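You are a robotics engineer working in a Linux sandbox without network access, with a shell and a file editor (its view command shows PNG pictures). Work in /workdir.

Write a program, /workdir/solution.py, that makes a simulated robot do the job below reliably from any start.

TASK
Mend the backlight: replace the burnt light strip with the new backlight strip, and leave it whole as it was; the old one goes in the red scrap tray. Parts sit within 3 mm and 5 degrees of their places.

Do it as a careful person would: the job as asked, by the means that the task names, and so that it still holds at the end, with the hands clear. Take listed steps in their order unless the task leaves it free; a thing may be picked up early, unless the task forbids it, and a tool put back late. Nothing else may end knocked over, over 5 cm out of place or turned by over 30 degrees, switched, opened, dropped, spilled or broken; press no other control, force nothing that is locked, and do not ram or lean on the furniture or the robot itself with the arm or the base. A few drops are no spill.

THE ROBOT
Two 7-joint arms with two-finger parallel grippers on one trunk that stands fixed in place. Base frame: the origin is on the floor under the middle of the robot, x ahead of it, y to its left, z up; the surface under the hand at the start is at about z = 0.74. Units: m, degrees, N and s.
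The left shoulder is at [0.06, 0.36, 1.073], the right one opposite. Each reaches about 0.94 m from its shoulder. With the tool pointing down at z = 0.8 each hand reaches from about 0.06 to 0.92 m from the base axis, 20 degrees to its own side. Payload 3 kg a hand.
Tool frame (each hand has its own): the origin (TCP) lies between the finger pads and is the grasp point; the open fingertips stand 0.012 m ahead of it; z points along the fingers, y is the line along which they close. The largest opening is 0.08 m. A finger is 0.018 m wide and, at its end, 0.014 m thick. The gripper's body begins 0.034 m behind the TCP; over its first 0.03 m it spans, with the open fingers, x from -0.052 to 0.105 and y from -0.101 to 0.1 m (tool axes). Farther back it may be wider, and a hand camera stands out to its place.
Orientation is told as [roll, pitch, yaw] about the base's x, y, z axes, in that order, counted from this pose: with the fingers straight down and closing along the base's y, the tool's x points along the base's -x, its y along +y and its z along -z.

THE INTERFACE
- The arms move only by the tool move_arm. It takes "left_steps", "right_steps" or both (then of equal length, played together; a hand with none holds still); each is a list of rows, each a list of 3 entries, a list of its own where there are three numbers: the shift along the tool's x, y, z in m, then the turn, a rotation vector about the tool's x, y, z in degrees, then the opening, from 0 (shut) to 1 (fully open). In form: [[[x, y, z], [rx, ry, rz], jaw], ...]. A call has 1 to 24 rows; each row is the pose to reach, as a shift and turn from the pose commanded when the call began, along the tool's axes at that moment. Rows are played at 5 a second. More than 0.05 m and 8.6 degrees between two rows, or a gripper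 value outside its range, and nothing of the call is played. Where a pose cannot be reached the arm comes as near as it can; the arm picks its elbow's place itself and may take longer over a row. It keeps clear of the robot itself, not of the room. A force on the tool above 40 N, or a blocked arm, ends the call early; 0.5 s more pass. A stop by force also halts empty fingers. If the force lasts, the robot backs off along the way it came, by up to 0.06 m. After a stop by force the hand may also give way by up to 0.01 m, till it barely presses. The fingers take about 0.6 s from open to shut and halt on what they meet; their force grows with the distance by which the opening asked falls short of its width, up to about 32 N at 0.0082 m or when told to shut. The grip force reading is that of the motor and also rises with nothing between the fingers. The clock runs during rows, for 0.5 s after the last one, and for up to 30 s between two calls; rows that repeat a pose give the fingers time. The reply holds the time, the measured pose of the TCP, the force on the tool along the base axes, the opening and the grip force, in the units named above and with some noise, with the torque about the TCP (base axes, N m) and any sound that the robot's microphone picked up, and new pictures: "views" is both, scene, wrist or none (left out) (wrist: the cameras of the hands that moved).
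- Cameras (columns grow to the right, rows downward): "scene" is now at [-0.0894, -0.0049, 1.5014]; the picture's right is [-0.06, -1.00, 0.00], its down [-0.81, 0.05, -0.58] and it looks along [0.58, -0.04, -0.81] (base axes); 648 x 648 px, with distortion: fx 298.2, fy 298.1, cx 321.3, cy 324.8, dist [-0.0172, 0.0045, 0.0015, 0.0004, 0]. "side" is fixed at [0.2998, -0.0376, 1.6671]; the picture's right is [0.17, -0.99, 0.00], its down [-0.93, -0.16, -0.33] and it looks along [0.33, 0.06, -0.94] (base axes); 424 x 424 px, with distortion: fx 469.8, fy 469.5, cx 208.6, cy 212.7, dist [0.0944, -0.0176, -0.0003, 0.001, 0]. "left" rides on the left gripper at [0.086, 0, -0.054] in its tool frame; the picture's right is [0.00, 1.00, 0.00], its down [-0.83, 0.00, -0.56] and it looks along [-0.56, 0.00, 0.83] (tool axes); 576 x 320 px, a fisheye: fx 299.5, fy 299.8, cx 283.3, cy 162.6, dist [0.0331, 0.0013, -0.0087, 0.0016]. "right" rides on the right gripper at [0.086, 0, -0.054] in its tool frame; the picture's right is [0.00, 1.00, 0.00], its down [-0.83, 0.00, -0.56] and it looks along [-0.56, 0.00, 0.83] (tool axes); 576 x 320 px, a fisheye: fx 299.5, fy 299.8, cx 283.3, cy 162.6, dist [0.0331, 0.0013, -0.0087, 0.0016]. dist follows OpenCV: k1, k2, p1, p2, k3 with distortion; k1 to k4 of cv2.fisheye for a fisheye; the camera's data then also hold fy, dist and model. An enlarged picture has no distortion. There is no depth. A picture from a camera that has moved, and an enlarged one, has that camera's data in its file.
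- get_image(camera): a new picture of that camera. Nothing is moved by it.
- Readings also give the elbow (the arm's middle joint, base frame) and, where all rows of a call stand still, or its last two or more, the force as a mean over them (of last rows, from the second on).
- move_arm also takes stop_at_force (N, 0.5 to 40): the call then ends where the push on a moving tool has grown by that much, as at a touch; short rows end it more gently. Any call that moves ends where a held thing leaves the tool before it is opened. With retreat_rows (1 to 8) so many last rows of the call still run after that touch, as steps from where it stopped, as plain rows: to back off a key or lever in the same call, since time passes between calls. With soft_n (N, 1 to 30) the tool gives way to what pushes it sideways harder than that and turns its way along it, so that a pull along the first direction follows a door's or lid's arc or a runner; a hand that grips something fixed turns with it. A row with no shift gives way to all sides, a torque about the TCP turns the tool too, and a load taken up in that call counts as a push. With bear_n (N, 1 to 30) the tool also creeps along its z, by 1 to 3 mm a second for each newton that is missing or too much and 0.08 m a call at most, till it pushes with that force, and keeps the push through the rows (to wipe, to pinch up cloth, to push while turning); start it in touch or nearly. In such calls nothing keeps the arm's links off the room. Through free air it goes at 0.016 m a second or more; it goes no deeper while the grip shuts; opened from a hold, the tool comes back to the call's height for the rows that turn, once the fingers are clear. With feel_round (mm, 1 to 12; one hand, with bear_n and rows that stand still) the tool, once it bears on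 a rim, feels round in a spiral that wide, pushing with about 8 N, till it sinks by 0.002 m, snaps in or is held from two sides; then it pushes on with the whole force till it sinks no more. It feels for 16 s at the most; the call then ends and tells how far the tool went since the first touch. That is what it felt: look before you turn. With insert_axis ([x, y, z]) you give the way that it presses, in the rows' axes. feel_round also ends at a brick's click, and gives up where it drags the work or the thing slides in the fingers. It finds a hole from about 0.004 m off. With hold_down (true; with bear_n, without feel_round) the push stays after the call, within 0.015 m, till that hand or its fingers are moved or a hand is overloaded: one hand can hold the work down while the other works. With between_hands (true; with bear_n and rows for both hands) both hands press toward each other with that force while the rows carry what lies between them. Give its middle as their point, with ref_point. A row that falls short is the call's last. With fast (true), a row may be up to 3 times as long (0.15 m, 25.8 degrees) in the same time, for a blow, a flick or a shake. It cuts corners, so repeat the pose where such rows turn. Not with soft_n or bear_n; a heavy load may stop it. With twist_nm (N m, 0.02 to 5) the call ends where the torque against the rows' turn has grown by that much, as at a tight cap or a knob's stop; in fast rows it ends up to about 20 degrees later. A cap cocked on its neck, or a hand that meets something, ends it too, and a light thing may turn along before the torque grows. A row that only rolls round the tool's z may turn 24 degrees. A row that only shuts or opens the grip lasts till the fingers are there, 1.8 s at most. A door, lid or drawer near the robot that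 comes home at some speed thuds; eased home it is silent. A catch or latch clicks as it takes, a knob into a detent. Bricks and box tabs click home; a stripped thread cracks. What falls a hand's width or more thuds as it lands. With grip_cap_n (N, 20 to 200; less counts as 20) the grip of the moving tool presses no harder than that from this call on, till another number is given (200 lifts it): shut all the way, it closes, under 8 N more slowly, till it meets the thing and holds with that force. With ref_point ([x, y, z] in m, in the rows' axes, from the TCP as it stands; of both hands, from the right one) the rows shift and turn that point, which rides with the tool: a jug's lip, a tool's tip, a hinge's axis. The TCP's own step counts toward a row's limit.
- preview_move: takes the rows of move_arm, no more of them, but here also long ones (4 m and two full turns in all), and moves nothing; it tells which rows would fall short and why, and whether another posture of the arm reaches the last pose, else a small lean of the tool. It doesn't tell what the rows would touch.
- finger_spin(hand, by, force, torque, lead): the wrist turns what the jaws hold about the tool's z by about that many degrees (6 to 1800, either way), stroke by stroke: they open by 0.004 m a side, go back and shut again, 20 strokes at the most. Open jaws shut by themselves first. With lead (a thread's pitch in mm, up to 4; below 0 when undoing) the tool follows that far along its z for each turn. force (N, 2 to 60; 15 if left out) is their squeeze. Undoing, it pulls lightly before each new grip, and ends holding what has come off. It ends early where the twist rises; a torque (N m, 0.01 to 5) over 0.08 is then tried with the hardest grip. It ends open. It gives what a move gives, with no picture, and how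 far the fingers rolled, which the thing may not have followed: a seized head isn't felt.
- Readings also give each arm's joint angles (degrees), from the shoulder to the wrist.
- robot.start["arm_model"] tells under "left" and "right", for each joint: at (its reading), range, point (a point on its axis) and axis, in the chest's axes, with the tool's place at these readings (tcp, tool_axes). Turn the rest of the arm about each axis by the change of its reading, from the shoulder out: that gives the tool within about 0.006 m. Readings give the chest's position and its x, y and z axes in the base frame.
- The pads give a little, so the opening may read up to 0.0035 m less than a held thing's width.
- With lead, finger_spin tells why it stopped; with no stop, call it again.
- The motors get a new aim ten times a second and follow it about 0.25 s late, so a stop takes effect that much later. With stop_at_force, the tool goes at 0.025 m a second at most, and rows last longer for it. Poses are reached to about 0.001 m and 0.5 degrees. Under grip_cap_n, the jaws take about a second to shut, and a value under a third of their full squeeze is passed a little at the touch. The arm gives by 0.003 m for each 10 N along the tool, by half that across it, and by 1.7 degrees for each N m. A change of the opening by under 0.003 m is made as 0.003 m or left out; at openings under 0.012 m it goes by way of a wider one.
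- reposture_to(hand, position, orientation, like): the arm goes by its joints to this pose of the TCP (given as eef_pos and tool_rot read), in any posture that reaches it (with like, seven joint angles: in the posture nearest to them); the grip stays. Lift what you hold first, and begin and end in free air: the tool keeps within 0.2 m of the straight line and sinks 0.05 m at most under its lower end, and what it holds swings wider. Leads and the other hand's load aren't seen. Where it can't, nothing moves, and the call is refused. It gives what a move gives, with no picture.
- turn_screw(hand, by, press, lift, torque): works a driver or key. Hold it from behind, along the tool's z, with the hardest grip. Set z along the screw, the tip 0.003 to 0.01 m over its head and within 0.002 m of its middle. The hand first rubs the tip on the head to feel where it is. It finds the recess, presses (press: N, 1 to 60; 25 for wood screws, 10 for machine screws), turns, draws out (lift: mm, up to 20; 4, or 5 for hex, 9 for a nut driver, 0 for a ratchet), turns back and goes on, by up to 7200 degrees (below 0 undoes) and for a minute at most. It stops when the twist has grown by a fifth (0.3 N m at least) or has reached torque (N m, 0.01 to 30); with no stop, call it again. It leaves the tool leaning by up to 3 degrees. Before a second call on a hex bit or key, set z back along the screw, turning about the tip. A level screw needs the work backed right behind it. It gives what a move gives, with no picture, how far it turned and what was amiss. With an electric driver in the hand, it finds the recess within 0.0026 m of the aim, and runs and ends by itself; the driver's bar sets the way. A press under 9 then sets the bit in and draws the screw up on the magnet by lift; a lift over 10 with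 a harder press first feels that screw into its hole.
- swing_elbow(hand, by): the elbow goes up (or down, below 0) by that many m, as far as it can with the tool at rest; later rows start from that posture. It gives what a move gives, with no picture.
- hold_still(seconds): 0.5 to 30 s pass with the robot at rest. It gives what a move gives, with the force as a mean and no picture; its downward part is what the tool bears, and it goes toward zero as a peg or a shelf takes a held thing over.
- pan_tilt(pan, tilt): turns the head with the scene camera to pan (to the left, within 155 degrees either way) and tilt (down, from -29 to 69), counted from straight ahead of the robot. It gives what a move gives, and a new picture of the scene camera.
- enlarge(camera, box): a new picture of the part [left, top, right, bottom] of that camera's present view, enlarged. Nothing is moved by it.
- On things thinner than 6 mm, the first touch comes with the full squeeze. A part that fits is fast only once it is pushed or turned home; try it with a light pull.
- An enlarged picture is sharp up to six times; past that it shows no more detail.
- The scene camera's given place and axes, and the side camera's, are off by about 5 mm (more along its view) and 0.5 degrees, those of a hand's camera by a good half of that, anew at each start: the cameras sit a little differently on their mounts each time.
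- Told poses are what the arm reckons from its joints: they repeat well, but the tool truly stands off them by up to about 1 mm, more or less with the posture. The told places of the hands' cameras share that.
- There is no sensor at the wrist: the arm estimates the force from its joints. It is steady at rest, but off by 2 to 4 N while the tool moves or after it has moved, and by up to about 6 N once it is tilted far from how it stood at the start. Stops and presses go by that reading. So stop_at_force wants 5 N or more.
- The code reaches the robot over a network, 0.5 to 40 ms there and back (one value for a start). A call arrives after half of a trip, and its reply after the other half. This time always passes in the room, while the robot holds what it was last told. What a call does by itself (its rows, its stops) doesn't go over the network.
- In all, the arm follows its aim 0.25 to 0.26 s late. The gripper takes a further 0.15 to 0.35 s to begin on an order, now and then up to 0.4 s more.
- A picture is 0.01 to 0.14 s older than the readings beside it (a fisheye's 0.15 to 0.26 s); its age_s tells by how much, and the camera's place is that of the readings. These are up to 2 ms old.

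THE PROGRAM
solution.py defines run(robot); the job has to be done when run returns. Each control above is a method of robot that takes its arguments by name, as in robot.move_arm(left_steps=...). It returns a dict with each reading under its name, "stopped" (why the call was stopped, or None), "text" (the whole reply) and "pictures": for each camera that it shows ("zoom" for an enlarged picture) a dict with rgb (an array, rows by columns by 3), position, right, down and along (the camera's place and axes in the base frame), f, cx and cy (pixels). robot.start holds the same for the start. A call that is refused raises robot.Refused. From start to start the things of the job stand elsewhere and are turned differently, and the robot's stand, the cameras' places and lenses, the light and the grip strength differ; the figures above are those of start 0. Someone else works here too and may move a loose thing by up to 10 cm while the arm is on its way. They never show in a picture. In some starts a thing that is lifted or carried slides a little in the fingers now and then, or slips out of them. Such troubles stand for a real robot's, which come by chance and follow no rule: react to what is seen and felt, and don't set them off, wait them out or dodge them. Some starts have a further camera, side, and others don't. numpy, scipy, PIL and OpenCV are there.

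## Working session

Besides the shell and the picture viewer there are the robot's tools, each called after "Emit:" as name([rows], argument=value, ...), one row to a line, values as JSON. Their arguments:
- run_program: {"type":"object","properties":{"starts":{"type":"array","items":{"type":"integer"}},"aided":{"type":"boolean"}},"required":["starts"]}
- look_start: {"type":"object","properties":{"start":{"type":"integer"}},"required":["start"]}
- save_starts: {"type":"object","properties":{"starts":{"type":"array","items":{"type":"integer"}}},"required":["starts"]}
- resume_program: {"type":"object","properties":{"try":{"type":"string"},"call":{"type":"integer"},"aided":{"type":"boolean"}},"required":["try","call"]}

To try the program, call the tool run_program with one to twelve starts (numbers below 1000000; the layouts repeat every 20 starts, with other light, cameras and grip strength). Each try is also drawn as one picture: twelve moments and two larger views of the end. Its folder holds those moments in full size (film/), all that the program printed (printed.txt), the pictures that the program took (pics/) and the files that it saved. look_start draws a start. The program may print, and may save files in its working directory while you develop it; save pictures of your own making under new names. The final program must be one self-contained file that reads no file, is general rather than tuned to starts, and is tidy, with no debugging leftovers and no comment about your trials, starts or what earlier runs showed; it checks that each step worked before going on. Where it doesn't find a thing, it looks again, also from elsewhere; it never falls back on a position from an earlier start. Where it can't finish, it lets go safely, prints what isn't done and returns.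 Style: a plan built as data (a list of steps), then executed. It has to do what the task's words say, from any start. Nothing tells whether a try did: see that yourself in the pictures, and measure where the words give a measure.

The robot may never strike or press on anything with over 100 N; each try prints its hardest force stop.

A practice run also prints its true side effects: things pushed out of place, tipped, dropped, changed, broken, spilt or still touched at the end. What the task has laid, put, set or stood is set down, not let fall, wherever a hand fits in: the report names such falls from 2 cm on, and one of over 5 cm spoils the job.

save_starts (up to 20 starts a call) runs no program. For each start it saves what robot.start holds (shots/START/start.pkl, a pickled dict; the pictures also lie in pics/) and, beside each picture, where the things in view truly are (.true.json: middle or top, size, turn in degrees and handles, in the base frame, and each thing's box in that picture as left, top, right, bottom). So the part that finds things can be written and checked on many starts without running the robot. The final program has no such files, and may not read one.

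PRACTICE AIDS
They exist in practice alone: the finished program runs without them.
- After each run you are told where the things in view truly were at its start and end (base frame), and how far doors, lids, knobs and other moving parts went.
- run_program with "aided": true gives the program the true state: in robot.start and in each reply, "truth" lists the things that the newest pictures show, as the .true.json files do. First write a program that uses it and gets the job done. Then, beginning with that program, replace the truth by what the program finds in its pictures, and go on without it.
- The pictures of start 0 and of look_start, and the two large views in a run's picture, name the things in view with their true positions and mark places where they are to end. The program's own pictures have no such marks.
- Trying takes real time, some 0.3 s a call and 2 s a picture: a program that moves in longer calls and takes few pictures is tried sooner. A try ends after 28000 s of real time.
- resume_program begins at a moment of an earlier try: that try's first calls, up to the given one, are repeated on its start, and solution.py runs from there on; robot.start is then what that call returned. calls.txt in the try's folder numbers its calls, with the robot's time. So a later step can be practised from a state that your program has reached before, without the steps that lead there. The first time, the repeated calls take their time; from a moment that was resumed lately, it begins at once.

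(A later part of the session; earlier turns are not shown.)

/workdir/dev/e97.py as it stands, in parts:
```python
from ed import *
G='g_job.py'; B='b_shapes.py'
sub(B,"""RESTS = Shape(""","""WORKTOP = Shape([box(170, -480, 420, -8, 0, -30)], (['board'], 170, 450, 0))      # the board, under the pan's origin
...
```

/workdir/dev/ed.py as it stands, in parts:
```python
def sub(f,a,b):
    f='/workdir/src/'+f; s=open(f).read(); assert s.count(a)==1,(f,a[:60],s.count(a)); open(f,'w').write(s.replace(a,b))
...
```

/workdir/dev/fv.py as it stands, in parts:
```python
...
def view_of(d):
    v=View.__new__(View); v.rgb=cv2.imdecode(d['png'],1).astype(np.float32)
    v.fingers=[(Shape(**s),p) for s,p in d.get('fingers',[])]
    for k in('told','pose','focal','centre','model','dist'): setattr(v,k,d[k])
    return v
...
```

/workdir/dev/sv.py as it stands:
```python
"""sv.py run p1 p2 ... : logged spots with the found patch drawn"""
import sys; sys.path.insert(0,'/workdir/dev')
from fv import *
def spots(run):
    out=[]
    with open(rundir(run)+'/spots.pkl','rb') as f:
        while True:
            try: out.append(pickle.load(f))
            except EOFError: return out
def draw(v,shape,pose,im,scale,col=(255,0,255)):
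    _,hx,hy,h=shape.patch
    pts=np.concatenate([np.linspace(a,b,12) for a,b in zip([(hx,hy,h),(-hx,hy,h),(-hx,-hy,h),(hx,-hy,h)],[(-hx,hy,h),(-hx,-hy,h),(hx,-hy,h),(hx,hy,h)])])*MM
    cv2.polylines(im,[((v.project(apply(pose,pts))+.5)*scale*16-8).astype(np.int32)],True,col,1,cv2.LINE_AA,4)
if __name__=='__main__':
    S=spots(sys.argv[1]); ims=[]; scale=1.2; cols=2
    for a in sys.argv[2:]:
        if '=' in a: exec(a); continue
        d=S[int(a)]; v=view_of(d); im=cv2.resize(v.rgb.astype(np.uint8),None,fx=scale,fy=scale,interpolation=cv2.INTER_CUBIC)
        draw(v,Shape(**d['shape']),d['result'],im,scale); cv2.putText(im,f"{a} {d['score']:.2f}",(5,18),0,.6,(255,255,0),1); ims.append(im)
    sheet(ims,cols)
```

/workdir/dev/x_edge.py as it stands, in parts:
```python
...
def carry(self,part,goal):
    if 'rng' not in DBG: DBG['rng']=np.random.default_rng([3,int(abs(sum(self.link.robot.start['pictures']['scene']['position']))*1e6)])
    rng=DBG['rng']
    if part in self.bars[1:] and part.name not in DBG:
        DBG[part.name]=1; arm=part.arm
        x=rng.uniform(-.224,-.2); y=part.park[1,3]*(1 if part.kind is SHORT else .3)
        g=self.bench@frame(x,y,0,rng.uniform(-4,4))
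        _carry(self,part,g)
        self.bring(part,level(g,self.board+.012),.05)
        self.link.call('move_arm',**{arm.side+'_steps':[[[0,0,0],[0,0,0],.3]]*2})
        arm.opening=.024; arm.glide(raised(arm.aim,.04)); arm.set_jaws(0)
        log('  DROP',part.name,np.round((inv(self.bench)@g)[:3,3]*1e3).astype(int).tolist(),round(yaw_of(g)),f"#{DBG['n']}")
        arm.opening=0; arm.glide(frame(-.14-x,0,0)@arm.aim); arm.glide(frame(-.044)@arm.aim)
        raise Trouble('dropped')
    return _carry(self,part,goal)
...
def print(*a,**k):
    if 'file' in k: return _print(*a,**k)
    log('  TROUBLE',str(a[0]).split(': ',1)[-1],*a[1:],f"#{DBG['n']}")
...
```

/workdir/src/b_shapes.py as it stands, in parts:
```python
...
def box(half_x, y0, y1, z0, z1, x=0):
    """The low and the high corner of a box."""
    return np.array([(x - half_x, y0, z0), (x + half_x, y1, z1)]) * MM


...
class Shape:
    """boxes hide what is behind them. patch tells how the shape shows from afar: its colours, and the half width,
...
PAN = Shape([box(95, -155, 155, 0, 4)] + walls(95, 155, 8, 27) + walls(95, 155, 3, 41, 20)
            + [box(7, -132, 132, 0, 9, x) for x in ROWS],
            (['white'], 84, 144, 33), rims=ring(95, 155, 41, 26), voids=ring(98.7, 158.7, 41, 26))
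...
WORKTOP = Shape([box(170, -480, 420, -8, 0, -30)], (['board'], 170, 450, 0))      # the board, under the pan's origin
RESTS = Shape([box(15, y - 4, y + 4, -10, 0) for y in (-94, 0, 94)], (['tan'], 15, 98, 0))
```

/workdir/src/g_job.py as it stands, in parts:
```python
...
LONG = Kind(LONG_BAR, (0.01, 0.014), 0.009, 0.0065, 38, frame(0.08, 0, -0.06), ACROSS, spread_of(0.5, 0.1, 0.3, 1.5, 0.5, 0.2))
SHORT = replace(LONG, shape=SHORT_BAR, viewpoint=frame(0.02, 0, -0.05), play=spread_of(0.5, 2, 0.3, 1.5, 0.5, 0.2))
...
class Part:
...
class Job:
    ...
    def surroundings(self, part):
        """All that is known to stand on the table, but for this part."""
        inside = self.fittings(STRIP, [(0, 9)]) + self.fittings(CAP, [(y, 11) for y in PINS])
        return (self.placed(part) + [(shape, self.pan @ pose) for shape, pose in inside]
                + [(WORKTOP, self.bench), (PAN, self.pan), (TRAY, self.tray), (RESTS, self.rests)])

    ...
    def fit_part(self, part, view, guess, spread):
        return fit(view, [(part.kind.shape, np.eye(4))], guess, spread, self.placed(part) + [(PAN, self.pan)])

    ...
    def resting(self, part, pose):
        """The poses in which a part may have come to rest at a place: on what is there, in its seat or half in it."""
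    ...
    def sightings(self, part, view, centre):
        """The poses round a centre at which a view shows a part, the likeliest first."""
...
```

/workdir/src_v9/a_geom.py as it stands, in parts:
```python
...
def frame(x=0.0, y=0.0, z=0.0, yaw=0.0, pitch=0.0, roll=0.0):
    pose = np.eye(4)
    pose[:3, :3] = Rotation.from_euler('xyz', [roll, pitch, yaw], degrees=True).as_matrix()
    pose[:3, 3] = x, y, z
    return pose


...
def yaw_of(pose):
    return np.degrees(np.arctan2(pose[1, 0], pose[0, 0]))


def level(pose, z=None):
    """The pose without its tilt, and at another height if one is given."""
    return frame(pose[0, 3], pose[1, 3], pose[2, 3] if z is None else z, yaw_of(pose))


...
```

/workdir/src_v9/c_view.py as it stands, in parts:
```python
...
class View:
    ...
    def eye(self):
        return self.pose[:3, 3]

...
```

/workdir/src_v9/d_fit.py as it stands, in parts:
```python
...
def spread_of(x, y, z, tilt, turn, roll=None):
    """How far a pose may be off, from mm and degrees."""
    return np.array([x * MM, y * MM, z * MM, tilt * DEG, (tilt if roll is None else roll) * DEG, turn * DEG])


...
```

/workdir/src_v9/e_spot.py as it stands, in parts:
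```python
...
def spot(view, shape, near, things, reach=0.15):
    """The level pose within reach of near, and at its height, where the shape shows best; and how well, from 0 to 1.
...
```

Emit:
run_program(starts=[2,9,14,16], aided=true)

```text
start 2: the program ran to its end; ended at 560 s after 294 calls; force stops 3, the hardest at 40 N; side effects: none; picture: runs/041_start2/film.png
truly, at the start (base frame, m): new backlight strip middle [0.467, 0.185, 0.763], turned 0.0 degrees; framed diffuser middle [0.497, -0.04, 0.782], turned -90.0 degrees; long rim bar middle [0.406, -0.04, 0.786], turned -90.0 degrees; long rim bar middle [0.588, -0.04, 0.786], turned -90.0 degrees; short rim bar middle [0.497, 0.111, 0.786], turned -90.0 degrees; short rim bar middle [0.497, -0.191, 0.786], turned -90.0 degrees; backlight scrap top [0.467, 0.295, 0.752], turned -90.0 degrees; leaflet middle [0.756, -0.128, 0.873], turned -88.0 degrees; red scrap tray middle [0.467, 0.295, 0.759], turned -90.0 degrees; backlight pan middle [0.497, -0.04, 0.768], turned -90.0 degrees; repair board middle [0.467, -0.07, 0.749], turned -90.0 degrees; yellow cloth middle [0.67, 0.534, 0.76], its own corners [[0.577, 0.603, 0.741], [0.612, 0.502, 0.741], [0.733, 0.439, 0.741], [0.663, 0.62, 0.758]], 22% lying open
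truly, at the end (base frame, m): new backlight strip middle [0.467, 0.185, 0.763], turned 0.0 degrees; framed diffuser middle [0.497, -0.04, 0.782], turned -90.0 degrees; long rim bar middle [0.406, -0.04, 0.786], turned -90.0 degrees; long rim bar middle [0.588, -0.04, 0.786], turned -90.0 degrees; short rim bar middle [0.281, 0.049, 0.746], turned 179.0 degrees; short rim bar middle [0.392, -0.43, 0.754], turned 0.0 degrees; backlight scrap top [0.467, 0.295, 0.752], turned -90.0 degrees; red scrap tray middle [0.467, 0.295, 0.759], turned -90.0 degrees; white lead plug middle [0.596, -0.593, 0.752], turned 0.0 degrees; repair board middle [0.467, -0.07, 0.749], turned -90.0 degrees; grey lead plug middle [0.583, -0.653, 0.752], turned -2.0 degrees; yellow cloth middle [0.67, 0.534, 0.76], its own corners [[0.577, 0.603, 0.741], [0.612, 0.502, 0.741], [0.733, 0.439, 0.741], [0.663, 0.62, 0.758]], 22% lying open; backlight pan middle [0.497, -0.04, 0.768], turned -90.0 degrees; leaflet middle [0.756, -0.128, 0.873], turned -88.0 degrees; lead board middle [0.69, -0.648, 0.744], turned -90.0 degrees

start 9: the program ran to its end; ended at 546 s after 289 calls; force stops 4, the hardest at 40 N; side effects: none; picture: runs/041_start9/film.png
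truly, at the start (base frame, m): new backlight strip middle [0.517, 0.135, 0.763], turned 0.0 degrees; framed diffuser middle [0.547, -0.09, 0.782], turned -90.0 degrees; long rim bar middle [0.456, -0.09, 0.786], turned -90.0 degrees; long rim bar middle [0.638, -0.09, 0.786], turned -90.0 degrees; short rim bar middle [0.547, 0.061, 0.786], turned -90.0 degrees; short rim bar middle [0.547, -0.241, 0.786], turned -90.0 degrees; backlight scrap top [0.517, 0.245, 0.752], turned -90.0 degrees; backlight pan middle [0.547, -0.09, 0.768], turned -90.0 degrees; repair board middle [0.517, -0.12, 0.749], turned -90.0 degrees; red scrap tray middle [0.517, 0.245, 0.759], turned -90.0 degrees; leaflet middle [0.842, -0.119, 0.873], turned -88.0 degrees; yellow cloth middle [0.72, 0.484, 0.76], its own corners [[0.627, 0.554, 0.741], [0.662, 0.452, 0.741], [0.782, 0.389, 0.741], [0.713, 0.57, 0.758]], 22% lying open
truly, at the end (base frame, m): new backlight strip middle [0.517, 0.135, 0.763], turned 0.0 degrees; framed diffuser middle [0.548, -0.09, 0.782], turned -90.0 degrees; long rim bar middle [0.456, -0.09, 0.786], turned -90.0 degrees; long rim bar middle [0.639, -0.09, 0.786], turned -90.0 degrees; short rim bar middle [0.325, 0.0, 0.746], turned 176.0 degrees; short rim bar middle [0.444, -0.479, 0.754], turned 0.0 degrees; backlight scrap top [0.517, 0.245, 0.752], turned -90.0 degrees; red scrap tray middle [0.517, 0.245, 0.759], turned -90.0 degrees; white lead plug middle [0.646, -0.643, 0.752], turned 0.0 degrees; repair board middle [0.517, -0.12, 0.749], turned -90.0 degrees; grey lead plug middle [0.634, -0.703, 0.752], turned -2.0 degrees; backlight pan middle [0.548, -0.09, 0.768], turned -90.0 degrees; yellow cloth middle [0.72, 0.484, 0.76], its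 own corners [[0.627, 0.554, 0.741], [0.662, 0.452, 0.741], [0.782, 0.389, 0.741], [0.713, 0.57, 0.758]], 22% lying open; blue lead plug middle [0.604, -0.758, 0.752], turned -4.0 degrees; lead board middle [0.74, -0.698, 0.744], turned -90.0 degrees; grey lead middle [0.74, -0.703, 0.751]

start 14: the program ran to its end; ended at 571 s after 307 calls; force stops 0; side effects: none; picture: runs/041_start14/film.png
truly, at the start (base frame, m): new backlight strip middle [0.617, 0.035, 0.763], turned 0.0 degrees; framed diffuser middle [0.647, -0.19, 0.782], turned -90.0 degrees; long rim bar middle [0.556, -0.19, 0.786], turned -90.0 degrees; long rim bar middle [0.738, -0.19, 0.786], turned -90.0 degrees; short rim bar middle [0.647, -0.039, 0.786], turned -90.0 degrees; short rim bar middle [0.647, -0.341, 0.786], turned -90.0 degrees; backlight scrap top [0.617, 0.145, 0.752], turned -90.0 degrees; red scrap tray middle [0.617, 0.145, 0.759], turned -90.0 degrees; repair board middle [0.617, -0.22, 0.749], turned -90.0 degrees; backlight pan middle [0.647, -0.19, 0.768], turned -90.0 degrees; yellow cloth middle [0.82, 0.384, 0.76], its own corners [[0.727, 0.453, 0.741], [0.762, 0.352, 0.741], [0.883, 0.289, 0.741], [0.813, 0.47, 0.758]], 22% lying open
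truly, at the end (base frame, m): new backlight strip middle [0.617, 0.035, 0.763], turned 0.0 degrees; framed diffuser middle [0.648, -0.19, 0.782], turned -90.0 degrees; long rim bar middle [0.556, -0.19, 0.786], turned -90.0 degrees; long rim bar middle [0.739, -0.19, 0.786], turned -90.0 degrees; short rim bar middle [0.427, -0.101, 0.746], turned 177.0 degrees; short rim bar middle [0.543, -0.581, 0.754], turned 0.0 degrees; backlight scrap top [0.617, 0.145, 0.752], turned -90.0 degrees; red scrap tray middle [0.617, 0.145, 0.759], turned -90.0 degrees; white lead plug middle [0.746, -0.743, 0.752], turned 0.0 degrees; repair board middle [0.617, -0.22, 0.749], turned -90.0 degrees; grey lead plug middle [0.733, -0.803, 0.752], turned -2.0 degrees; white lead middle [0.84, -0.743, 0.751]; backlight pan middle [0.647, -0.19, 0.768], turned -90.0 degrees; yellow cloth middle [0.82, 0.384, 0.76], its own corners [[0.727, 0.453, 0.741], [0.762, 0.352, 0.741], [0.883, 0.289, 0.741], [0.813, 0.47, 0.758]], 22% lying open; blue lead plug middle [0.703, -0.858, 0.752], turned -4.0 degrees; lead board middle [0.84, -0.798, 0.744], turned -90.0 degrees

start 16: the program ran to its end; ended at 553 s after 299 calls; force stops 3, the hardest at 40 N; side effects: none; picture: runs/041_start16/film.png
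truly, at the start (base frame, m): new backlight strip middle [0.567, 0.085, 0.763], turned 0.0 degrees; framed diffuser middle [0.597, -0.14, 0.782], turned -90.0 degrees; long rim bar middle [0.506, -0.14, 0.786], turned -90.0 degrees; long rim bar middle [0.688, -0.14, 0.786], turned -90.0 degrees; short rim bar middle [0.597, 0.011, 0.786], turned -90.0 degrees; short rim bar middle [0.597, -0.291, 0.786], turned -90.0 degrees; backlight scrap top [0.567, 0.195, 0.752], turned -90.0 degrees; repair board middle [0.567, -0.17, 0.749], turned -90.0 degrees; red scrap tray middle [0.567, 0.195, 0.759], turned -90.0 degrees; backlight pan middle [0.597, -0.14, 0.768], turned -90.0 degrees; leaflet middle [0.859, -0.193, 0.873], turned -94.0 degrees; yellow cloth middle [0.77, 0.434, 0.76], its own corners [[0.677, 0.503, 0.741], [0.712, 0.402, 0.741], [0.833, 0.339, 0.741], [0.763, 0.52, 0.758]], 22% lying open
truly, at the end (base frame, m): new backlight strip middle [0.567, 0.085, 0.763], turned 0.0 degrees; framed diffuser middle [0.598, -0.14, 0.782], turned -90.0 degrees; long rim bar middle [0.506, -0.14, 0.786], turned -90.0 degrees; long rim bar middle [0.689, -0.14, 0.786], turned -90.0 degrees; short rim bar middle [0.375, -0.051, 0.746], turned 178.0 degrees; short rim bar middle [0.493, -0.531, 0.754], turned 0.0 degrees; backlight scrap top [0.567, 0.195, 0.752], turned -90.0 degrees; red scrap tray middle [0.567, 0.195, 0.759], turned -90.0 degrees; white lead plug middle [0.696, -0.693, 0.752], turned 0.0 degrees; repair board middle [0.567, -0.17, 0.749], turned -90.0 degrees; grey lead plug middle [0.683, -0.753, 0.752], turned -2.0 degrees; backlight pan middle [0.598, -0.14, 0.768], turned -90.0 degrees; yellow cloth middle [0.77, 0.434, 0.76], its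 own corners [[0.677, 0.503, 0.741], [0.712, 0.402, 0.741], [0.833, 0.339, 0.741], [0.763, 0.52, 0.758]], 22% lying open; blue lead plug middle [0.653, -0.808, 0.752], turned -4.0 degrees; leaflet middle [0.859, -0.193, 0.873], turned -94.0 degrees; lead board middle [0.79, -0.748, 0.744], turned -90.0 degrees
```

```bash
cd /workdir && python lg.py 041 | cut -c1-900; grep -n "spot short\|part #" runs/041_start14/log.txt | head -24
```

```text
##### runs/041_start14
 | surve  | calib r | calib l | find_  | -rrb | -lrb <DROP [-220,90,0] -3 #138 > <G [([-207,-58,-8],0)> <TRUE [-219,90,-8] h 12 177.0 tilt 0 > <GR -0.0 -0.00 low 6.6 > <is not between fingers. #155 > <G [([-206,-58,0],0)> <TRUE [-219,90,-8] h 12 177.0 tilt 0 > <GR 0.0 0.00 low 6.8 > <is not between fingers. #174 > <STOCK > <G [([-104,-391,0],0)> <TRUE [-104,-390,0] h 12 0.0 tilt 0 > <G [([-208,-80,-8],0)> <TRUE [-219,90,-8] h 12 177.0 tilt 0 > <GR 0.0 0.00 low 6.8 > <is not between fingers. #195 > <G [([-207,-76,-2],0)> <TRUE [-219,90,-8] h 12 177.0 tilt 0 > <GR 0.0 0.00 low 6.9 > <is not between fingers. #214 > <G [([-207,-78,0],0)> <TRUE [-219,90,-8] h 12 177.0 tilt 0 > <GR 0.0 -0.00 low 6.7 > <is not between fingers. #233 > <G [([-208,-145,-8],0)> <TRUE [-219,90,-8] h 12 177.0 tilt 0 > <GR -0.0 0.00 low 7.0 > <is not between fingers. #249 > <STOCK > <G [([-104,-391,0],0)> <TRUE [-104,
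##### runs/041_start16
 | surve  | calib r | calib l | find_  | -rrb | -lrb <DROP [-221,90,0] -2 #140 > <G [([-208,-62,-8],0)> <TRUE [-222,90,-9] h 12 178.0 tilt 0 > <GR 0.0 -0.00 low 6.5 > <is not between fingers. #158 > <G [([-207,-85,-8],0)> <TRUE [-222,90,-9] h 12 178.0 tilt 0 > <GR 0.0 0.00 low 6.7 > <is not between fingers. #173 > <STOCK > <G [([-105,-390,0],0)> <TRUE [-105,-390,-1] h 12 0.0 tilt 0 > <G [([-208,-85,-8],0)> <TRUE [-222,90,-9] h 12 178.0 tilt 0 > <GR 0.0 0.00 low 6.4 > <#192 40Nl> <is not between fingers. #193 > <G [([-208,-89,-8],0)> <TRUE [-222,90,-9] h 12 178.0 tilt 0 > <GR -0.0 -0.00 low 6.8 > <is not between fingers. #208 > <G [([-207,-137,0],0)> <TRUE [-222,90,-9] h 12 178.0 tilt 0 > <GR 0.0 0.00 low 7.0 > <is not between fingers. #227 > <G [([-208,-146,-8],0)> <TRUE [-222,90,-9] h 12 178.0 tilt 0 > <GR 0.0 0.00 low 6.5 > <is not between fingers. #242 > <STOCK > <G [([-105,-390,0],0)
##### runs/041_start2
 | surve  | calib r | calib l | find_  | -rrb | -lrb <DROP [-201,90,0] 2 #130 > <G [([-207,-62,-8],0)> <TRUE [-216,89,-9] h 12 179.0 tilt 90 > <GR 0.0 0.00 low 6.5 > <#148 40Nl> <is not between fingers. #149 > <G [([-206,-78,0],0)> <TRUE [-216,89,-9] h 12 179.0 tilt 90 > <GR 0.0 0.00 low 6.6 > <is not between fingers. #168 > <STOCK > <G [([-105,-390,0],0)> <TRUE [-105,-390,-1] h 12 0.0 tilt 0 > <G [([-207,-145,-8],0)> <TRUE [-216,89,-9] h 12 179.0 tilt 90 > <GR -0.0 -0.00 low 6.6 > <is not between fingers. #188 > <G [([-206,-137,0],0)> <TRUE [-216,89,-9] h 12 179.0 tilt 90 > <GR -0.0 0.00 low 6.9 > <is not between fingers. #207 > <G [([-208,-146,-8],-1)> <TRUE [-216,89,-9] h 12 179.0 tilt 90 > <GR 0.0 0.00 low 6.9 > <is not between fingers. #222 > <G [([-207,-148,-8],0)> <TRUE [-216,89,-9] h 12 179.0 tilt 90 > <GR 0.0 -0.00 low 6.9 > <is not between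 fingers. #237 > <STOCK > <G [([-106,-3
##### runs/041_start9
 | surve  | calib r | calib l | find_  | -rrb <#80 40Nl> | -lrb <DROP [-222,90,0] -4 #132 > <G [([-207,-25,-8],0)> <TRUE [-222,90,-8] h 12 176.0 tilt 0 > <GR 0.0 0.00 low 6.8 > <is not between fingers. #149 > <G [([-207,-75,-8],0)> <TRUE [-222,90,-8] h 12 176.0 tilt 0 > <GR 0.0 -0.00 low 6.9 > <#163 40Nl> <something is in way of gripping . #163 > <STOCK > <G [([-104,-390,0],0)> <TRUE [-104,-389,0] h 12 0.0 tilt 0 > <G [([-207,-70,-8],0)> <TRUE [-222,90,-8] h 12 176.0 tilt 0 > <GR 0.0 0.00 low 6.7 > <#183 40Nl> <is not between fingers. #184 > <G [([-206,-40,0],0)> <TRUE [-222,90,-8] h 12 176.0 tilt 0 > <is not where it was. #199 > <G [([-207,-70,-8],0)> <TRUE [-222,90,-8] h 12 176.0 tilt 0 > <GR 0.0 -0.00 low 6.7 > <is not between fingers. #215 > <G [([-207,-73,-8],0)> <TRUE [-222,90,-8] h 12 176.0 tilt 0 > <GR 0.0 0.00 low 6.7 > <is not between fingers. #231 > <STOCK > <G [([-105,-390,0]
34:  spot short #147 p6 s=0.57 [-18.2 -147.2 0.0 | 0.00 0.00 3.00] T(-10,145,-8 yaw -3 tilt 0)
35:  spot short #147 p7 s=0.58 [-14.1 -149.0 0.0 | 0.00 0.00 3.00] T(-14,147,-0 yaw -3 tilt 0)
36:  spot short #147 p8 s=0.58 [-22.2 -147.4 0.0 | 0.00 0.00 3.00] T(-6,145,-23 yaw -3 tilt 0)
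37:  spot short #147 p9 s=0.57 [-28.3 -145.7 0.0 | 0.00 0.00 3.00] T(0,143,-38 yaw -3 tilt 0)
38:  spot short #147 p10 s=0.57 [-32.3 -145.9 0.0 | 0.00 0.00 3.00] T(4,143,-52 yaw -3 tilt 0)
39:  part #147 f60 [3.2 -2.6 -0.1 | -0.20 -0.02 0.26] s=0.90/62 T(-13,148,-0 yaw -3 tilt 0) w=0.0
40:  part #147 f61 [-2.9 -0.2 -0.1 | -0.38 -0.02 1.71] s=0.84/62 T(-11,147,-6 yaw -5 tilt 0) w=0.0
43:  part #151 f62 [1.3 -0.0 -0.2 | 0.11 0.00 -0.17] s=0.79/58 T(-14,148,-0 yaw -3 tilt 0) w=24.0
44:  part #151 f63 [3.5 -1.9 -0.3 | 0.09 0.00 -1.72] s=0.66/62 T(-14,149,-6 yaw -3 tilt 0) w=24.0
45:  part #151 f64 [1.3 -0.0 -0.2 | 0.10 0.00 -0.16] s=0.78/58 T(-14,148,-0 yaw -3 tilt 0) w=24.0
46:  part #151 f65 [1.3 -0.0 -0.2 | 0.11 0.00 -0.17] s=0.76/58 T(-14,148,-0 yaw -3 tilt 0) w=24.0
49:  spot short #163 p11 s=0.62 [-6.0 -22.0 0.0 | 0.00 0.00 0.00] T(-8,170,-8 yaw -3 tilt 0)
50:  spot short #163 p12 s=0.62 [-2.0 -22.0 0.0 | 0.00 0.00 0.00] T(-12,170,-0 yaw -3 tilt 0)
51:  spot short #163 p13 s=0.63 [-12.0 -26.0 0.0 | 0.00 0.00 0.00] T(-2,174,-23 yaw -3 tilt 0)
52:  spot short #163 p14 s=0.63 [-18.0 -30.0 0.0 | 0.00 0.00 0.00] T(4,178,-38 yaw -3 tilt 0)
53:  spot short #163 p15 s=0.62 [-24.0 -32.0 0.0 | 0.00 0.00 0.00] T(10,180,-52 yaw -3 tilt 0)
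54:  part #163 f66 [4.7 -2.4 0.0 | 0.03 -0.00 -0.07] s=0.45/62 T(-13,172,-1 yaw -3 tilt 0) w=0.0
55:  part #163 f67 [0.7 -2.4 0.0 | -0.01 -0.00 -0.06] s=0.47/62 T(-13,172,-1 yaw -3 tilt 0) w=0.0
56:  part #163 f68 [-4.4 -0.1 -0.0 | -0.00 -0.00 0.04] s=0.42/62 T(-10,148,-8 yaw -3 tilt 0) w=0.0
57:  part #163 f69 [-0.0 0.0 0.0 | 0.00 0.00 0.00] s=0.00/62 T(-46,-1,-8 yaw 0 tilt 0) w=0.0
58:  part #163 f70 [-0.0 0.0 0.0 | 0.00 0.00 0.00] s=0.00/62 T(-56,-0,-8 yaw 0 tilt 0) w=0.0
59:  part #163 f71 [0.2 -0.0 0.0 | 0.00 0.00 -0.02] s=0.00/62 T(-66,-0,-8 yaw 0 tilt 0) w=0.0
60:  part #163 f72 [0.0 0.0 0.0 | 0.00 0.00 0.00] s=0.00/62 T(-76,-0,-8 yaw -0 tilt 0) w=0.0
61:  spot short #166 p16 s=0.57 [0.0 0.0 0.0 | 0.00 0.00 0.00] T(-14,148,-8 yaw -3 tilt 0)
```

```bash
cd /workdir && python - <<'E'
import sys; sys.path.insert(0,'dev')
from sv import *
ims=[]
for run in ('41:2','41:9','41:14','41:16'):
    S=spots(run); ks=[k for k,e in enumerate(S) if e['shape']['patch'][2]==80]
    for k in (ks[0],):
        d=S[k]; v=view_of(d); im=cv2.resize(v.rgb.astype(np.uint8),None,fx=2.4,fy=2.4,interpolation=cv2.INTER_CUBIC)
        draw(v,Shape(**d['shape']),d['result'],im,2.4); ims.append(im[60:330])
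cv2.imwrite('v/a.png',np.vstack(ims)[...,::-1])
E
```

```text
(no output)
```

View /workdir/v/a.png

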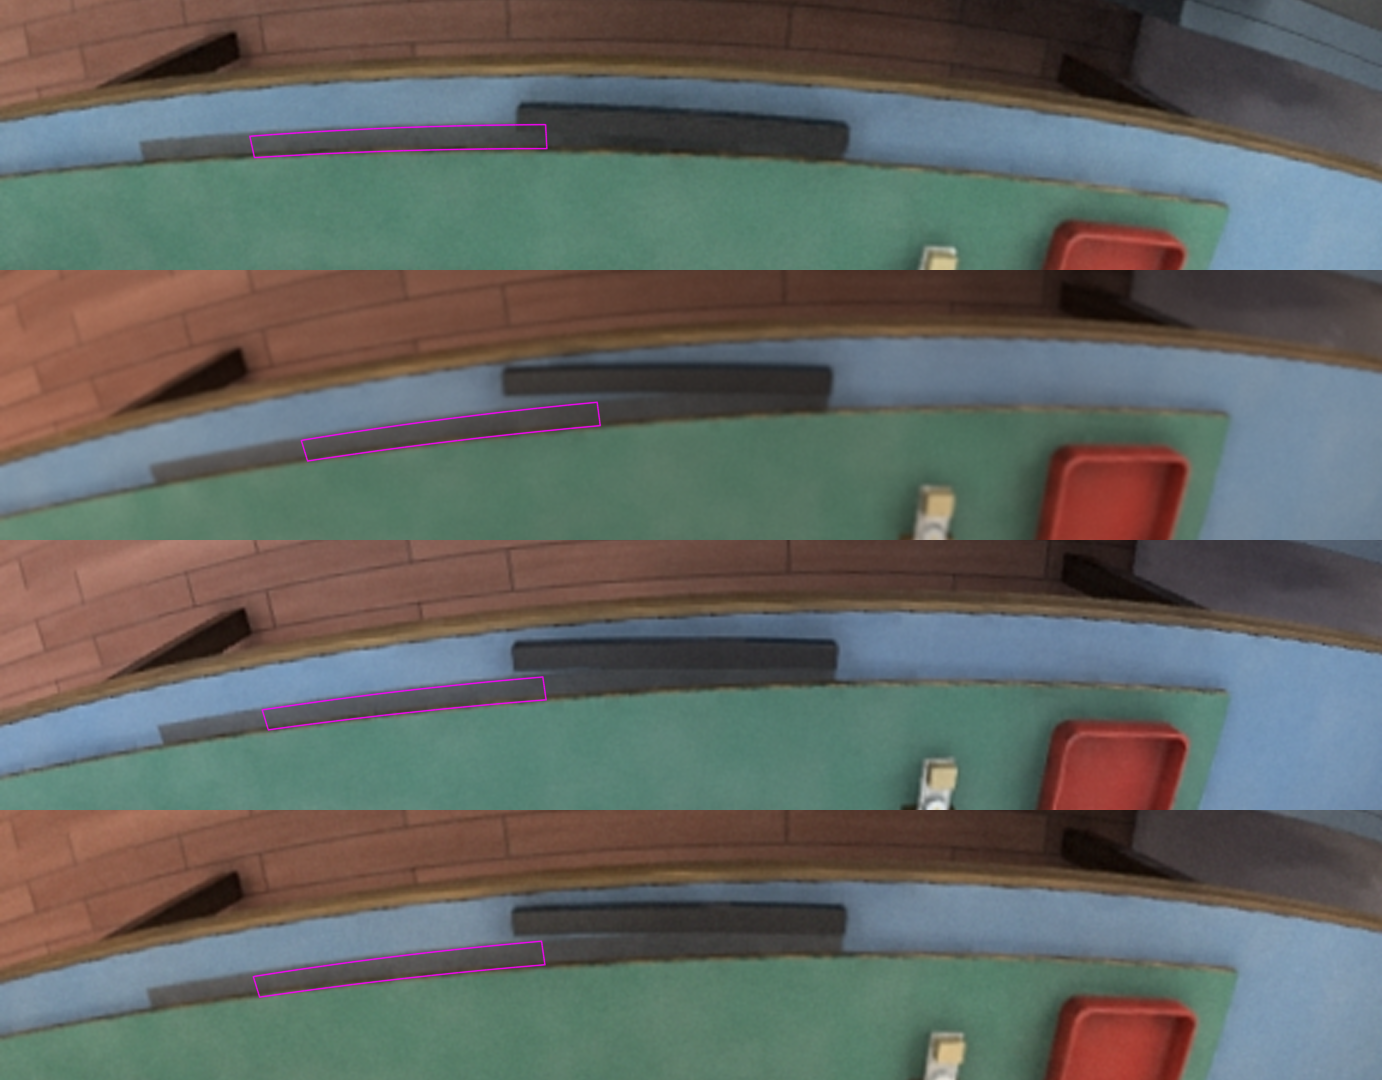

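```bash
cd /workdir/dev && cat > e98.py <<'E'
from ed import *
G='g_job.py'; B='b_shapes.py'
sub(B,"""RESTS = Shape(""","""MAT = Shape([box(6, -230, 170, -8, -7.7, -207)], (['black'], 6, 200, 0))          # what sticks out from under it
RESTS = Shape(""")
sub(G,"[(WORKTOP, self.bench), (PAN","[(WORKTOP, self.bench), (MAT, self.bench), (PAN")
E
python e98.py && cd .. && ./mkd.sh && cat > dev/t61.py <<'E'
"""offline sightings for bars on the table"""
import sys; sys.path.insert(0,'/workdir/dev')
from sv import *
from multiprocessing import Pool
cv2.setNumThreads(1)
np.set_printoptions(precision=2,suppress=True,linewidth=200)
def one(a):
    run,k=a; e=spots(run)[k]; v=view_of(e)
    things=[(Shape(**s),p) for s,p in e['blockers'] if s['patch'][0]!=['board']]
    j=Job.__new__(Job); j.pan=j.bench=things[-3][1]; j.caps=[]; j.diffuser=j.burnt=None
    j.surroundings=lambda part:things+[(WORKTOP,j.bench),(MAT,j.bench)]
    j.placed=lambda *b:things[:-3]
    short=e['shape']['patch'][2]==80
    t=min([t for t in e['truth'] if ('short' if short else 'long') in t['name']],key=lambda t:t['foot_top_z'][0])
    part=Part('s',SHORT if short else LONG,None,np.eye(4),frame(.3,0,.009)); part.pose=j.bench@frame(-.184,.09 if short else -.03,.05)
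    sc=[spot(v,part.kind.shape,level(e['near'],j.board+h),j.surroundings(part)) for h in (0,-.008)]
    ps=j.sightings(part,v,e['near'])
    err=lambda p:np.r_[(np.array(t['centre'][:2])-p[:2,3])*1e3,(t['yaw']-yaw_of(p)+45)%90-45]
    fs=[j.fit_part(part,v,j.resting(part,p)[0],spread_of(4,4,.5,1,2,.1)) for p,s in sc]
    return f"{run} {k} tilt {t['tilt']} old={e['score']:.2f} "+' '.join(f'{s:.2f}/{np.round(err(p))} f{f[1]:.2f}' for (p,s),f in zip(sc,fs))+(f" -> {np.round(err(ps[0]))} z={(ps[0][2,3]-j.board)*1e3:.0f}" if ps else ' -> none')
jobs=[]
for run in ('40:49','41:2','41:9','41:14','41:16'):
    S=spots(run); seen=set()
    for k,e in enumerate(S):
        if e['shape']['patch'][1]==6 and e['n'] not in seen and len(seen)<5 and e['near'][1,3]>-.4: seen.add(e['n']); jobs.append((run,k))
with Pool(2) as p:
    for r in p.imap(one,jobs): print(r)
E
python dev/t61.py
```

```text
40:49 6 tilt 0 old=0.50 0.38/[ 41. 119.  -1.] f0.42 0.38/[ 41. 125.  -1.] f0.44 -> none
40:49 10 tilt 0 old=0.53 0.35/[ 29. -29.  -1.] f0.57 0.36/[ 31. -29.  -1.] f0.55 -> none
40:49 14 tilt 0 old=0.50 0.37/[41. 11. -1.] f0.56 0.34/[ 39. -89.  -1.] f0.80 -> none
40:49 18 tilt 0 old=0.53 0.25/[ 1. 61. -1.] f0.79 0.30/[ 1.  1. -1.] f0.91 -> none
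40:49 22 tilt 0 old=0.22 0.22/[-123.    3.   -1.] f0.68 0.22/[-123.    3.   -1.] f0.68 -> none
41:2 6 tilt 90 old=0.64 0.36/[ 4. -1. -0.] f0.52 0.36/[ 2. -1. -0.] f0.52 -> none
41:2 11 tilt 90 old=0.66 0.36/[ 42. 117.  -1.] f0.47 0.37/[ 40. 119.  -1.] f0.50 -> none
41:2 16 tilt 90 old=0.64 0.29/[ -8. 229.   1.] f0.97 0.28/[ -8. 237.   1.] f0.90 -> none
41:2 26 tilt 90 old=0.68 0.34/[ 42. 147.  -1.] f0.47 0.34/[ 40. 149.  -1.] f0.76 -> none
41:2 31 tilt 90 old=0.67 0.34/[ 42. 176.  -1.] f0.47 0.37/[ 40. 124.  -1.] f0.47 -> none
41:9 6 tilt 0 old=0.61 0.56/[3. 0. 0.] f0.64 0.55/[1. 0. 0.] f0.66 -> [ 1.  1. -1.] z=-8
41:9 11 tilt 0 old=0.68 0.54/[ 5.  3. -1.] f0.98 0.51/[ 3.  1. -1.] f0.98 -> [0. 1. 0.] z=-8
41:9 21 tilt 0 old=0.66 0.47/[ 4. 18. -1.] f0.43 0.44/[ 2. 18. -1.] f0.53 -> none
41:9 26 tilt 0 old=0.65 0.49/[ 5. 12. -1.] f0.52 0.47/[ 3. 12. -1.] f0.72 -> [ 2. 12.  0.] z=-8
41:9 31 tilt 0 old=0.57 0.33/[131. 184.  -2.] f0.87 0.23/[-17. 160.  -2.] f0.93 -> none
41:14 6 tilt 0 old=0.57 0.55/[ 4. -1.  0.] f0.53 0.56/[ 2. -1.  0.] f0.52 -> none
41:14 11 tilt 0 old=0.62 0.57/[ 6.  4. -0.] f0.95 0.54/[ 4.  2. -0.] f0.95 -> [2. 2. 0.] z=-8
41:14 16 tilt 0 old=0.57 0.23/[-14. 148.  -0.] f0.93 0.23/[-14. 148.  -0.] f0.93 -> none
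41:14 26 tilt 0 old=0.61 0.57/[ 6.  3. -0.] f1.00 0.57/[ 4.  3. -2.] f1.00 -> [2. 1. 0.] z=-8
41:14 31 tilt 0 old=0.62 0.43/[ 6. 22. -1.] f0.81 0.48/[ 4. 22. -1.] f0.81 -> [ 3. 19. -0.] z=-8
41:16 6 tilt 0 old=0.59 0.60/[ 4.  0. -1.] f0.98 0.60/[ 2.  0. -1.] f0.98 -> [ 1.  1. -0.] z=-8
41:16 11 tilt 0 old=0.59 0.61/[ 5.  4. -0.] f0.98 0.56/[ 1.  4. -0.] f0.98 -> [1. 2. 0.] z=-8
41:16 21 tilt 0 old=0.61 0.47/[ 6. 27. -0.] f0.76 0.44/[ 4. 27. -0.] f0.76 -> [ 1. 23. -0.] z=-8
41:16 26 tilt 0 old=0.62 0.48/[ 5. 26. -0.] f0.77 0.45/[ 3. 26. -0.] f0.79 -> [ 1. 23. -0.] z=-8
41:16 31 tilt 0 old=0.64 0.36/[ 37. 321.  -1.] f0.47 0.37/[ 35. 325.  -1.] f0.83 -> none
```

```bash
cd /workdir && sed -i 's/^jobs=\[\]/MAT=Shape([box(float(sys.argv[1]),-230,170,-8,-7.7,float(sys.argv[2]))],(["black"],6,200,0))\njobs=[]/' dev/t61.py && for a in "1 -206" "2.5 -206" ; do echo $a; python dev/t61.py $a; done
```

```text
1 -206
40:49 6 tilt 0 old=0.50 0.45/[ 1. 57. -4.] f0.57 0.55/[ 3. -1. -1.] f0.51 -> none
40:49 10 tilt 0 old=0.53 0.35/[ 29. -29.  -1.] f0.57 0.37/[ -7. -29.  -1.] f0.84 -> none
40:49 14 tilt 0 old=0.50 0.42/[ 5. -5. -1.] f0.52 0.55/[ 3. -1. -1.] f0.52 -> none
40:49 18 tilt 0 old=0.53 0.48/[ 1. -1.  1.] f0.90 0.53/[-1. -1.  1.] f0.91 -> [ 1. -1. -0.] z=-8
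40:49 22 tilt 0 old=0.22 0.22/[-123.    3.   -1.] f0.68 0.22/[-123.    3.   -1.] f0.68 -> none
41:2 6 tilt 90 old=0.64 0.52/[4. 1. 1.] f0.52 0.61/[ 2.  1. -0.] f0.52 -> none
41:2 11 tilt 90 old=0.66 0.50/[ -6. 177.  -1.] f0.48 0.48/[-10. 171.  -1.] f0.44 -> none
41:2 16 tilt 90 old=0.64 0.42/[-10. 223.  -1.] f0.97 0.40/[-10. 171.  -1.] f0.93 -> none
41:2 26 tilt 90 old=0.68 0.53/[ -6. 173.  -1.] f0.56 0.47/[ -8. 173.  -1.] f0.56 -> none
41:2 31 tilt 90 old=0.67 0.50/[ -6. 238.  -1.] f0.50 0.49/[ -8. 240.  -1.] f0.50 -> none
41:9 6 tilt 0 old=0.61 0.63/[3. 0. 0.] f0.64 0.61/[1. 0. 0.] f0.67 -> [ 1.  1. -1.] z=-8
41:9 11 tilt 0 old=0.68 0.57/[5. 5. 1.] f0.52 0.60/[ 1.  1. -1.] f0.98 -> [0. 1. 0.] z=-8
41:9 21 tilt 0 old=0.66 0.48/[ 4. 18.  1.] f0.43 0.47/[-16. 174.  -4.] f0.84 -> [-16. 174.  -4.] z=-8
41:9 26 tilt 0 old=0.65 0.52/[ 5. 12.  1.] f0.52 0.47/[-15. 162.  -4.] f0.45 -> none
41:9 31 tilt 0 old=0.57 0.39/[-17. 168.  -4.] f0.93 0.39/[-17. 170.  -4.] f0.93 -> none
41:14 6 tilt 0 old=0.57 0.63/[ 4.  1. -1.] f0.53 0.62/[2. 1. 0.] f0.53 -> none
41:14 11 tilt 0 old=0.62 0.62/[ 6.  4. -0.] f0.95 0.63/[ 2. -0. -2.] f0.95 -> [2. 2. 0.] z=-8
41:14 16 tilt 0 old=0.57 0.39/[-14. 166.  -3.] f0.93 0.40/[-14. 168.  -3.] f0.93 -> none
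41:14 26 tilt 0 old=0.61 0.62/[ 6.  5. -0.] f1.00 0.62/[ 2.  3. -0.] f1.00 -> [2. 1. 0.] z=-8
41:14 31 tilt 0 old=0.62 0.51/[ 6. 22.  0.] f0.84 0.51/[-12. 168.  -3.] f0.48 -> [ 3. 16. -0.] z=-8
41:16 6 tilt 0 old=0.59 0.59/[2. 0. 0.] f0.98 0.61/[0. 0. 0.] f0.98 -> [ 1.  1. -0.] z=-8
41:16 11 tilt 0 old=0.59 0.61/[ 3.  4. -0.] f0.98 0.62/[ 1.  4. -0.] f0.98 -> [1. 2. 0.] z=-8
41:16 21 tilt 0 old=0.61 0.51/[-12. 235.  -2.] f0.68 0.47/[-14. 179.  -2.] f0.84 -> [-14. 178.  -2.] z=-8
41:16 26 tilt 0 old=0.62 0.54/[-13. 234.  -2.] f0.69 0.47/[-15. 178.  -2.] f0.84 -> [-14. 178.  -2.] z=-8
41:16 31 tilt 0 old=0.64 0.55/[-11. 235.  -2.] f0.48 0.47/[-15. 239.  -2.] f0.48 -> none
2.5 -206
40:49 6 tilt 0 old=0.50 0.47/[ 5. -1. -1.] f0.51 0.47/[ 3. -1. -1.] f0.51 -> none
40:49 10 tilt 0 old=0.53 0.35/[ 29. -29.  -1.] f0.57 0.36/[ 31. -29.  -1.] f0.55 -> none
40:49 14 tilt 0 old=0.50 0.47/[ 5. -5. -1.] f0.52 0.47/[ 3. -1. -1.] f0.52 -> none
40:49 18 tilt 0 old=0.53 0.41/[ 1. -1.  1.] f0.89 0.44/[ 1. -1. -1.] f0.90 -> none
40:49 22 tilt 0 old=0.22 0.22/[-123.    3.   -1.] f0.68 0.22/[-123.    3.   -1.] f0.68 -> none
41:2 6 tilt 90 old=0.64 0.54/[ 4.  1. -0.] f0.52 0.53/[ 2.  1. -0.] f0.52 -> none
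41:2 11 tilt 90 old=0.66 0.48/[6. 5. 1.] f0.85 0.50/[2. 3. 1.] f0.85 -> [-1.  2.  0.] z=-8
41:2 16 tilt 90 old=0.64 0.40/[-10. 169.  -1.] f0.93 0.40/[-10. 171.  -1.] f0.93 -> none
41:2 26 tilt 90 old=0.68 0.42/[ -6. 173.  -1.] f0.56 0.44/[ 2. 19.  1.] f0.60 -> none
41:2 31 tilt 90 old=0.67 0.42/[ -6. 238.  -1.] f0.50 0.38/[ -8. 240.  -1.] f0.50 -> none
41:9 6 tilt 0 old=0.61 0.63/[3. 0. 0.] f0.64 0.63/[1. 0. 0.] f0.67 -> [ 1.  1. -1.] z=-8
41:9 11 tilt 0 old=0.68 0.59/[5. 3. 1.] f0.52 0.61/[ 1.  1. -1.] f0.98 -> [0. 1. 0.] z=-8
41:9 21 tilt 0 old=0.66 0.52/[ 4. 18. -1.] f0.43 0.51/[ 2. 18. -1.] f0.53 -> none
41:9 26 tilt 0 old=0.65 0.55/[ 5. 12. -1.] f0.52 0.51/[ 3. 12.  1.] f0.52 -> none
41:9 31 tilt 0 old=0.57 0.40/[-17. 164.  -4.] f0.93 0.41/[-17. 166.  -4.] f0.93 -> none
41:14 6 tilt 0 old=0.57 0.63/[ 4.  1. -1.] f0.53 0.63/[ 2.  1. -1.] f0.53 -> none
41:14 11 tilt 0 old=0.62 0.64/[ 6.  4. -0.] f0.95 0.63/[ 2. -0. -0.] f0.95 -> [2. 2. 0.] z=-8
41:14 16 tilt 0 old=0.57 0.41/[-14. 166.  -3.] f0.93 0.41/[-14. 168.  -3.] f0.93 -> none
41:14 26 tilt 0 old=0.61 0.64/[ 6.  5. -0.] f1.00 0.63/[ 2.  3. -0.] f1.00 -> [2. 1. 0.] z=-8
41:14 31 tilt 0 old=0.62 0.53/[ 6. 22. -1.] f0.81 0.50/[ 4. 22.  0.] f0.84 -> [ 3. 15. -0.] z=-8
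41:16 6 tilt 0 old=0.59 0.62/[2. 0. 0.] f0.98 0.63/[0. 0. 0.] f0.98 -> [ 1.  1. -0.] z=-8
41:16 11 tilt 0 old=0.59 0.65/[ 3.  4. -0.] f0.98 0.63/[ 1.  4. -0.] f0.98 -> [1. 2. 0.] z=-8
41:16 21 tilt 0 old=0.61 0.48/[ 6. 27. -0.] f0.76 0.47/[ 2. 27. -0.] f0.76 -> [ 1. 23. -0.] z=-8
41:16 26 tilt 0 old=0.62 0.49/[ 5. 26. -0.] f0.77 0.48/[ 1. 26. -0.] f0.79 -> [ 1. 23. -0.] z=-8
41:16 31 tilt 0 old=0.64 0.42/[-11. 237.  -2.] f0.48 0.37/[-13. 239.  -2.] f0.48 -> none
```

```bash
cd /workdir && sed -i 's/^MAT = Shape.*/MAT = Shape([box(2, -230, 170, -8, -7.7, -206)], (['"'black'"'], 2, 200, 0))           # the middle of what sticks out from under it/' src/b_shapes.py && grep -n "^MAT" src/b_shapes.py && sed -i 's/rng.uniform(-.224,-.2)/rng.uniform(-.22,-.202)/' dev/x_edge.py && ./mkd.sh dev/x_edge.py
```

```text
122:MAT = Shape([box(2, -230, 170, -8, -7.7, -206)], (['black'], 2, 200, 0))           # the middle of what sticks out from under it
```

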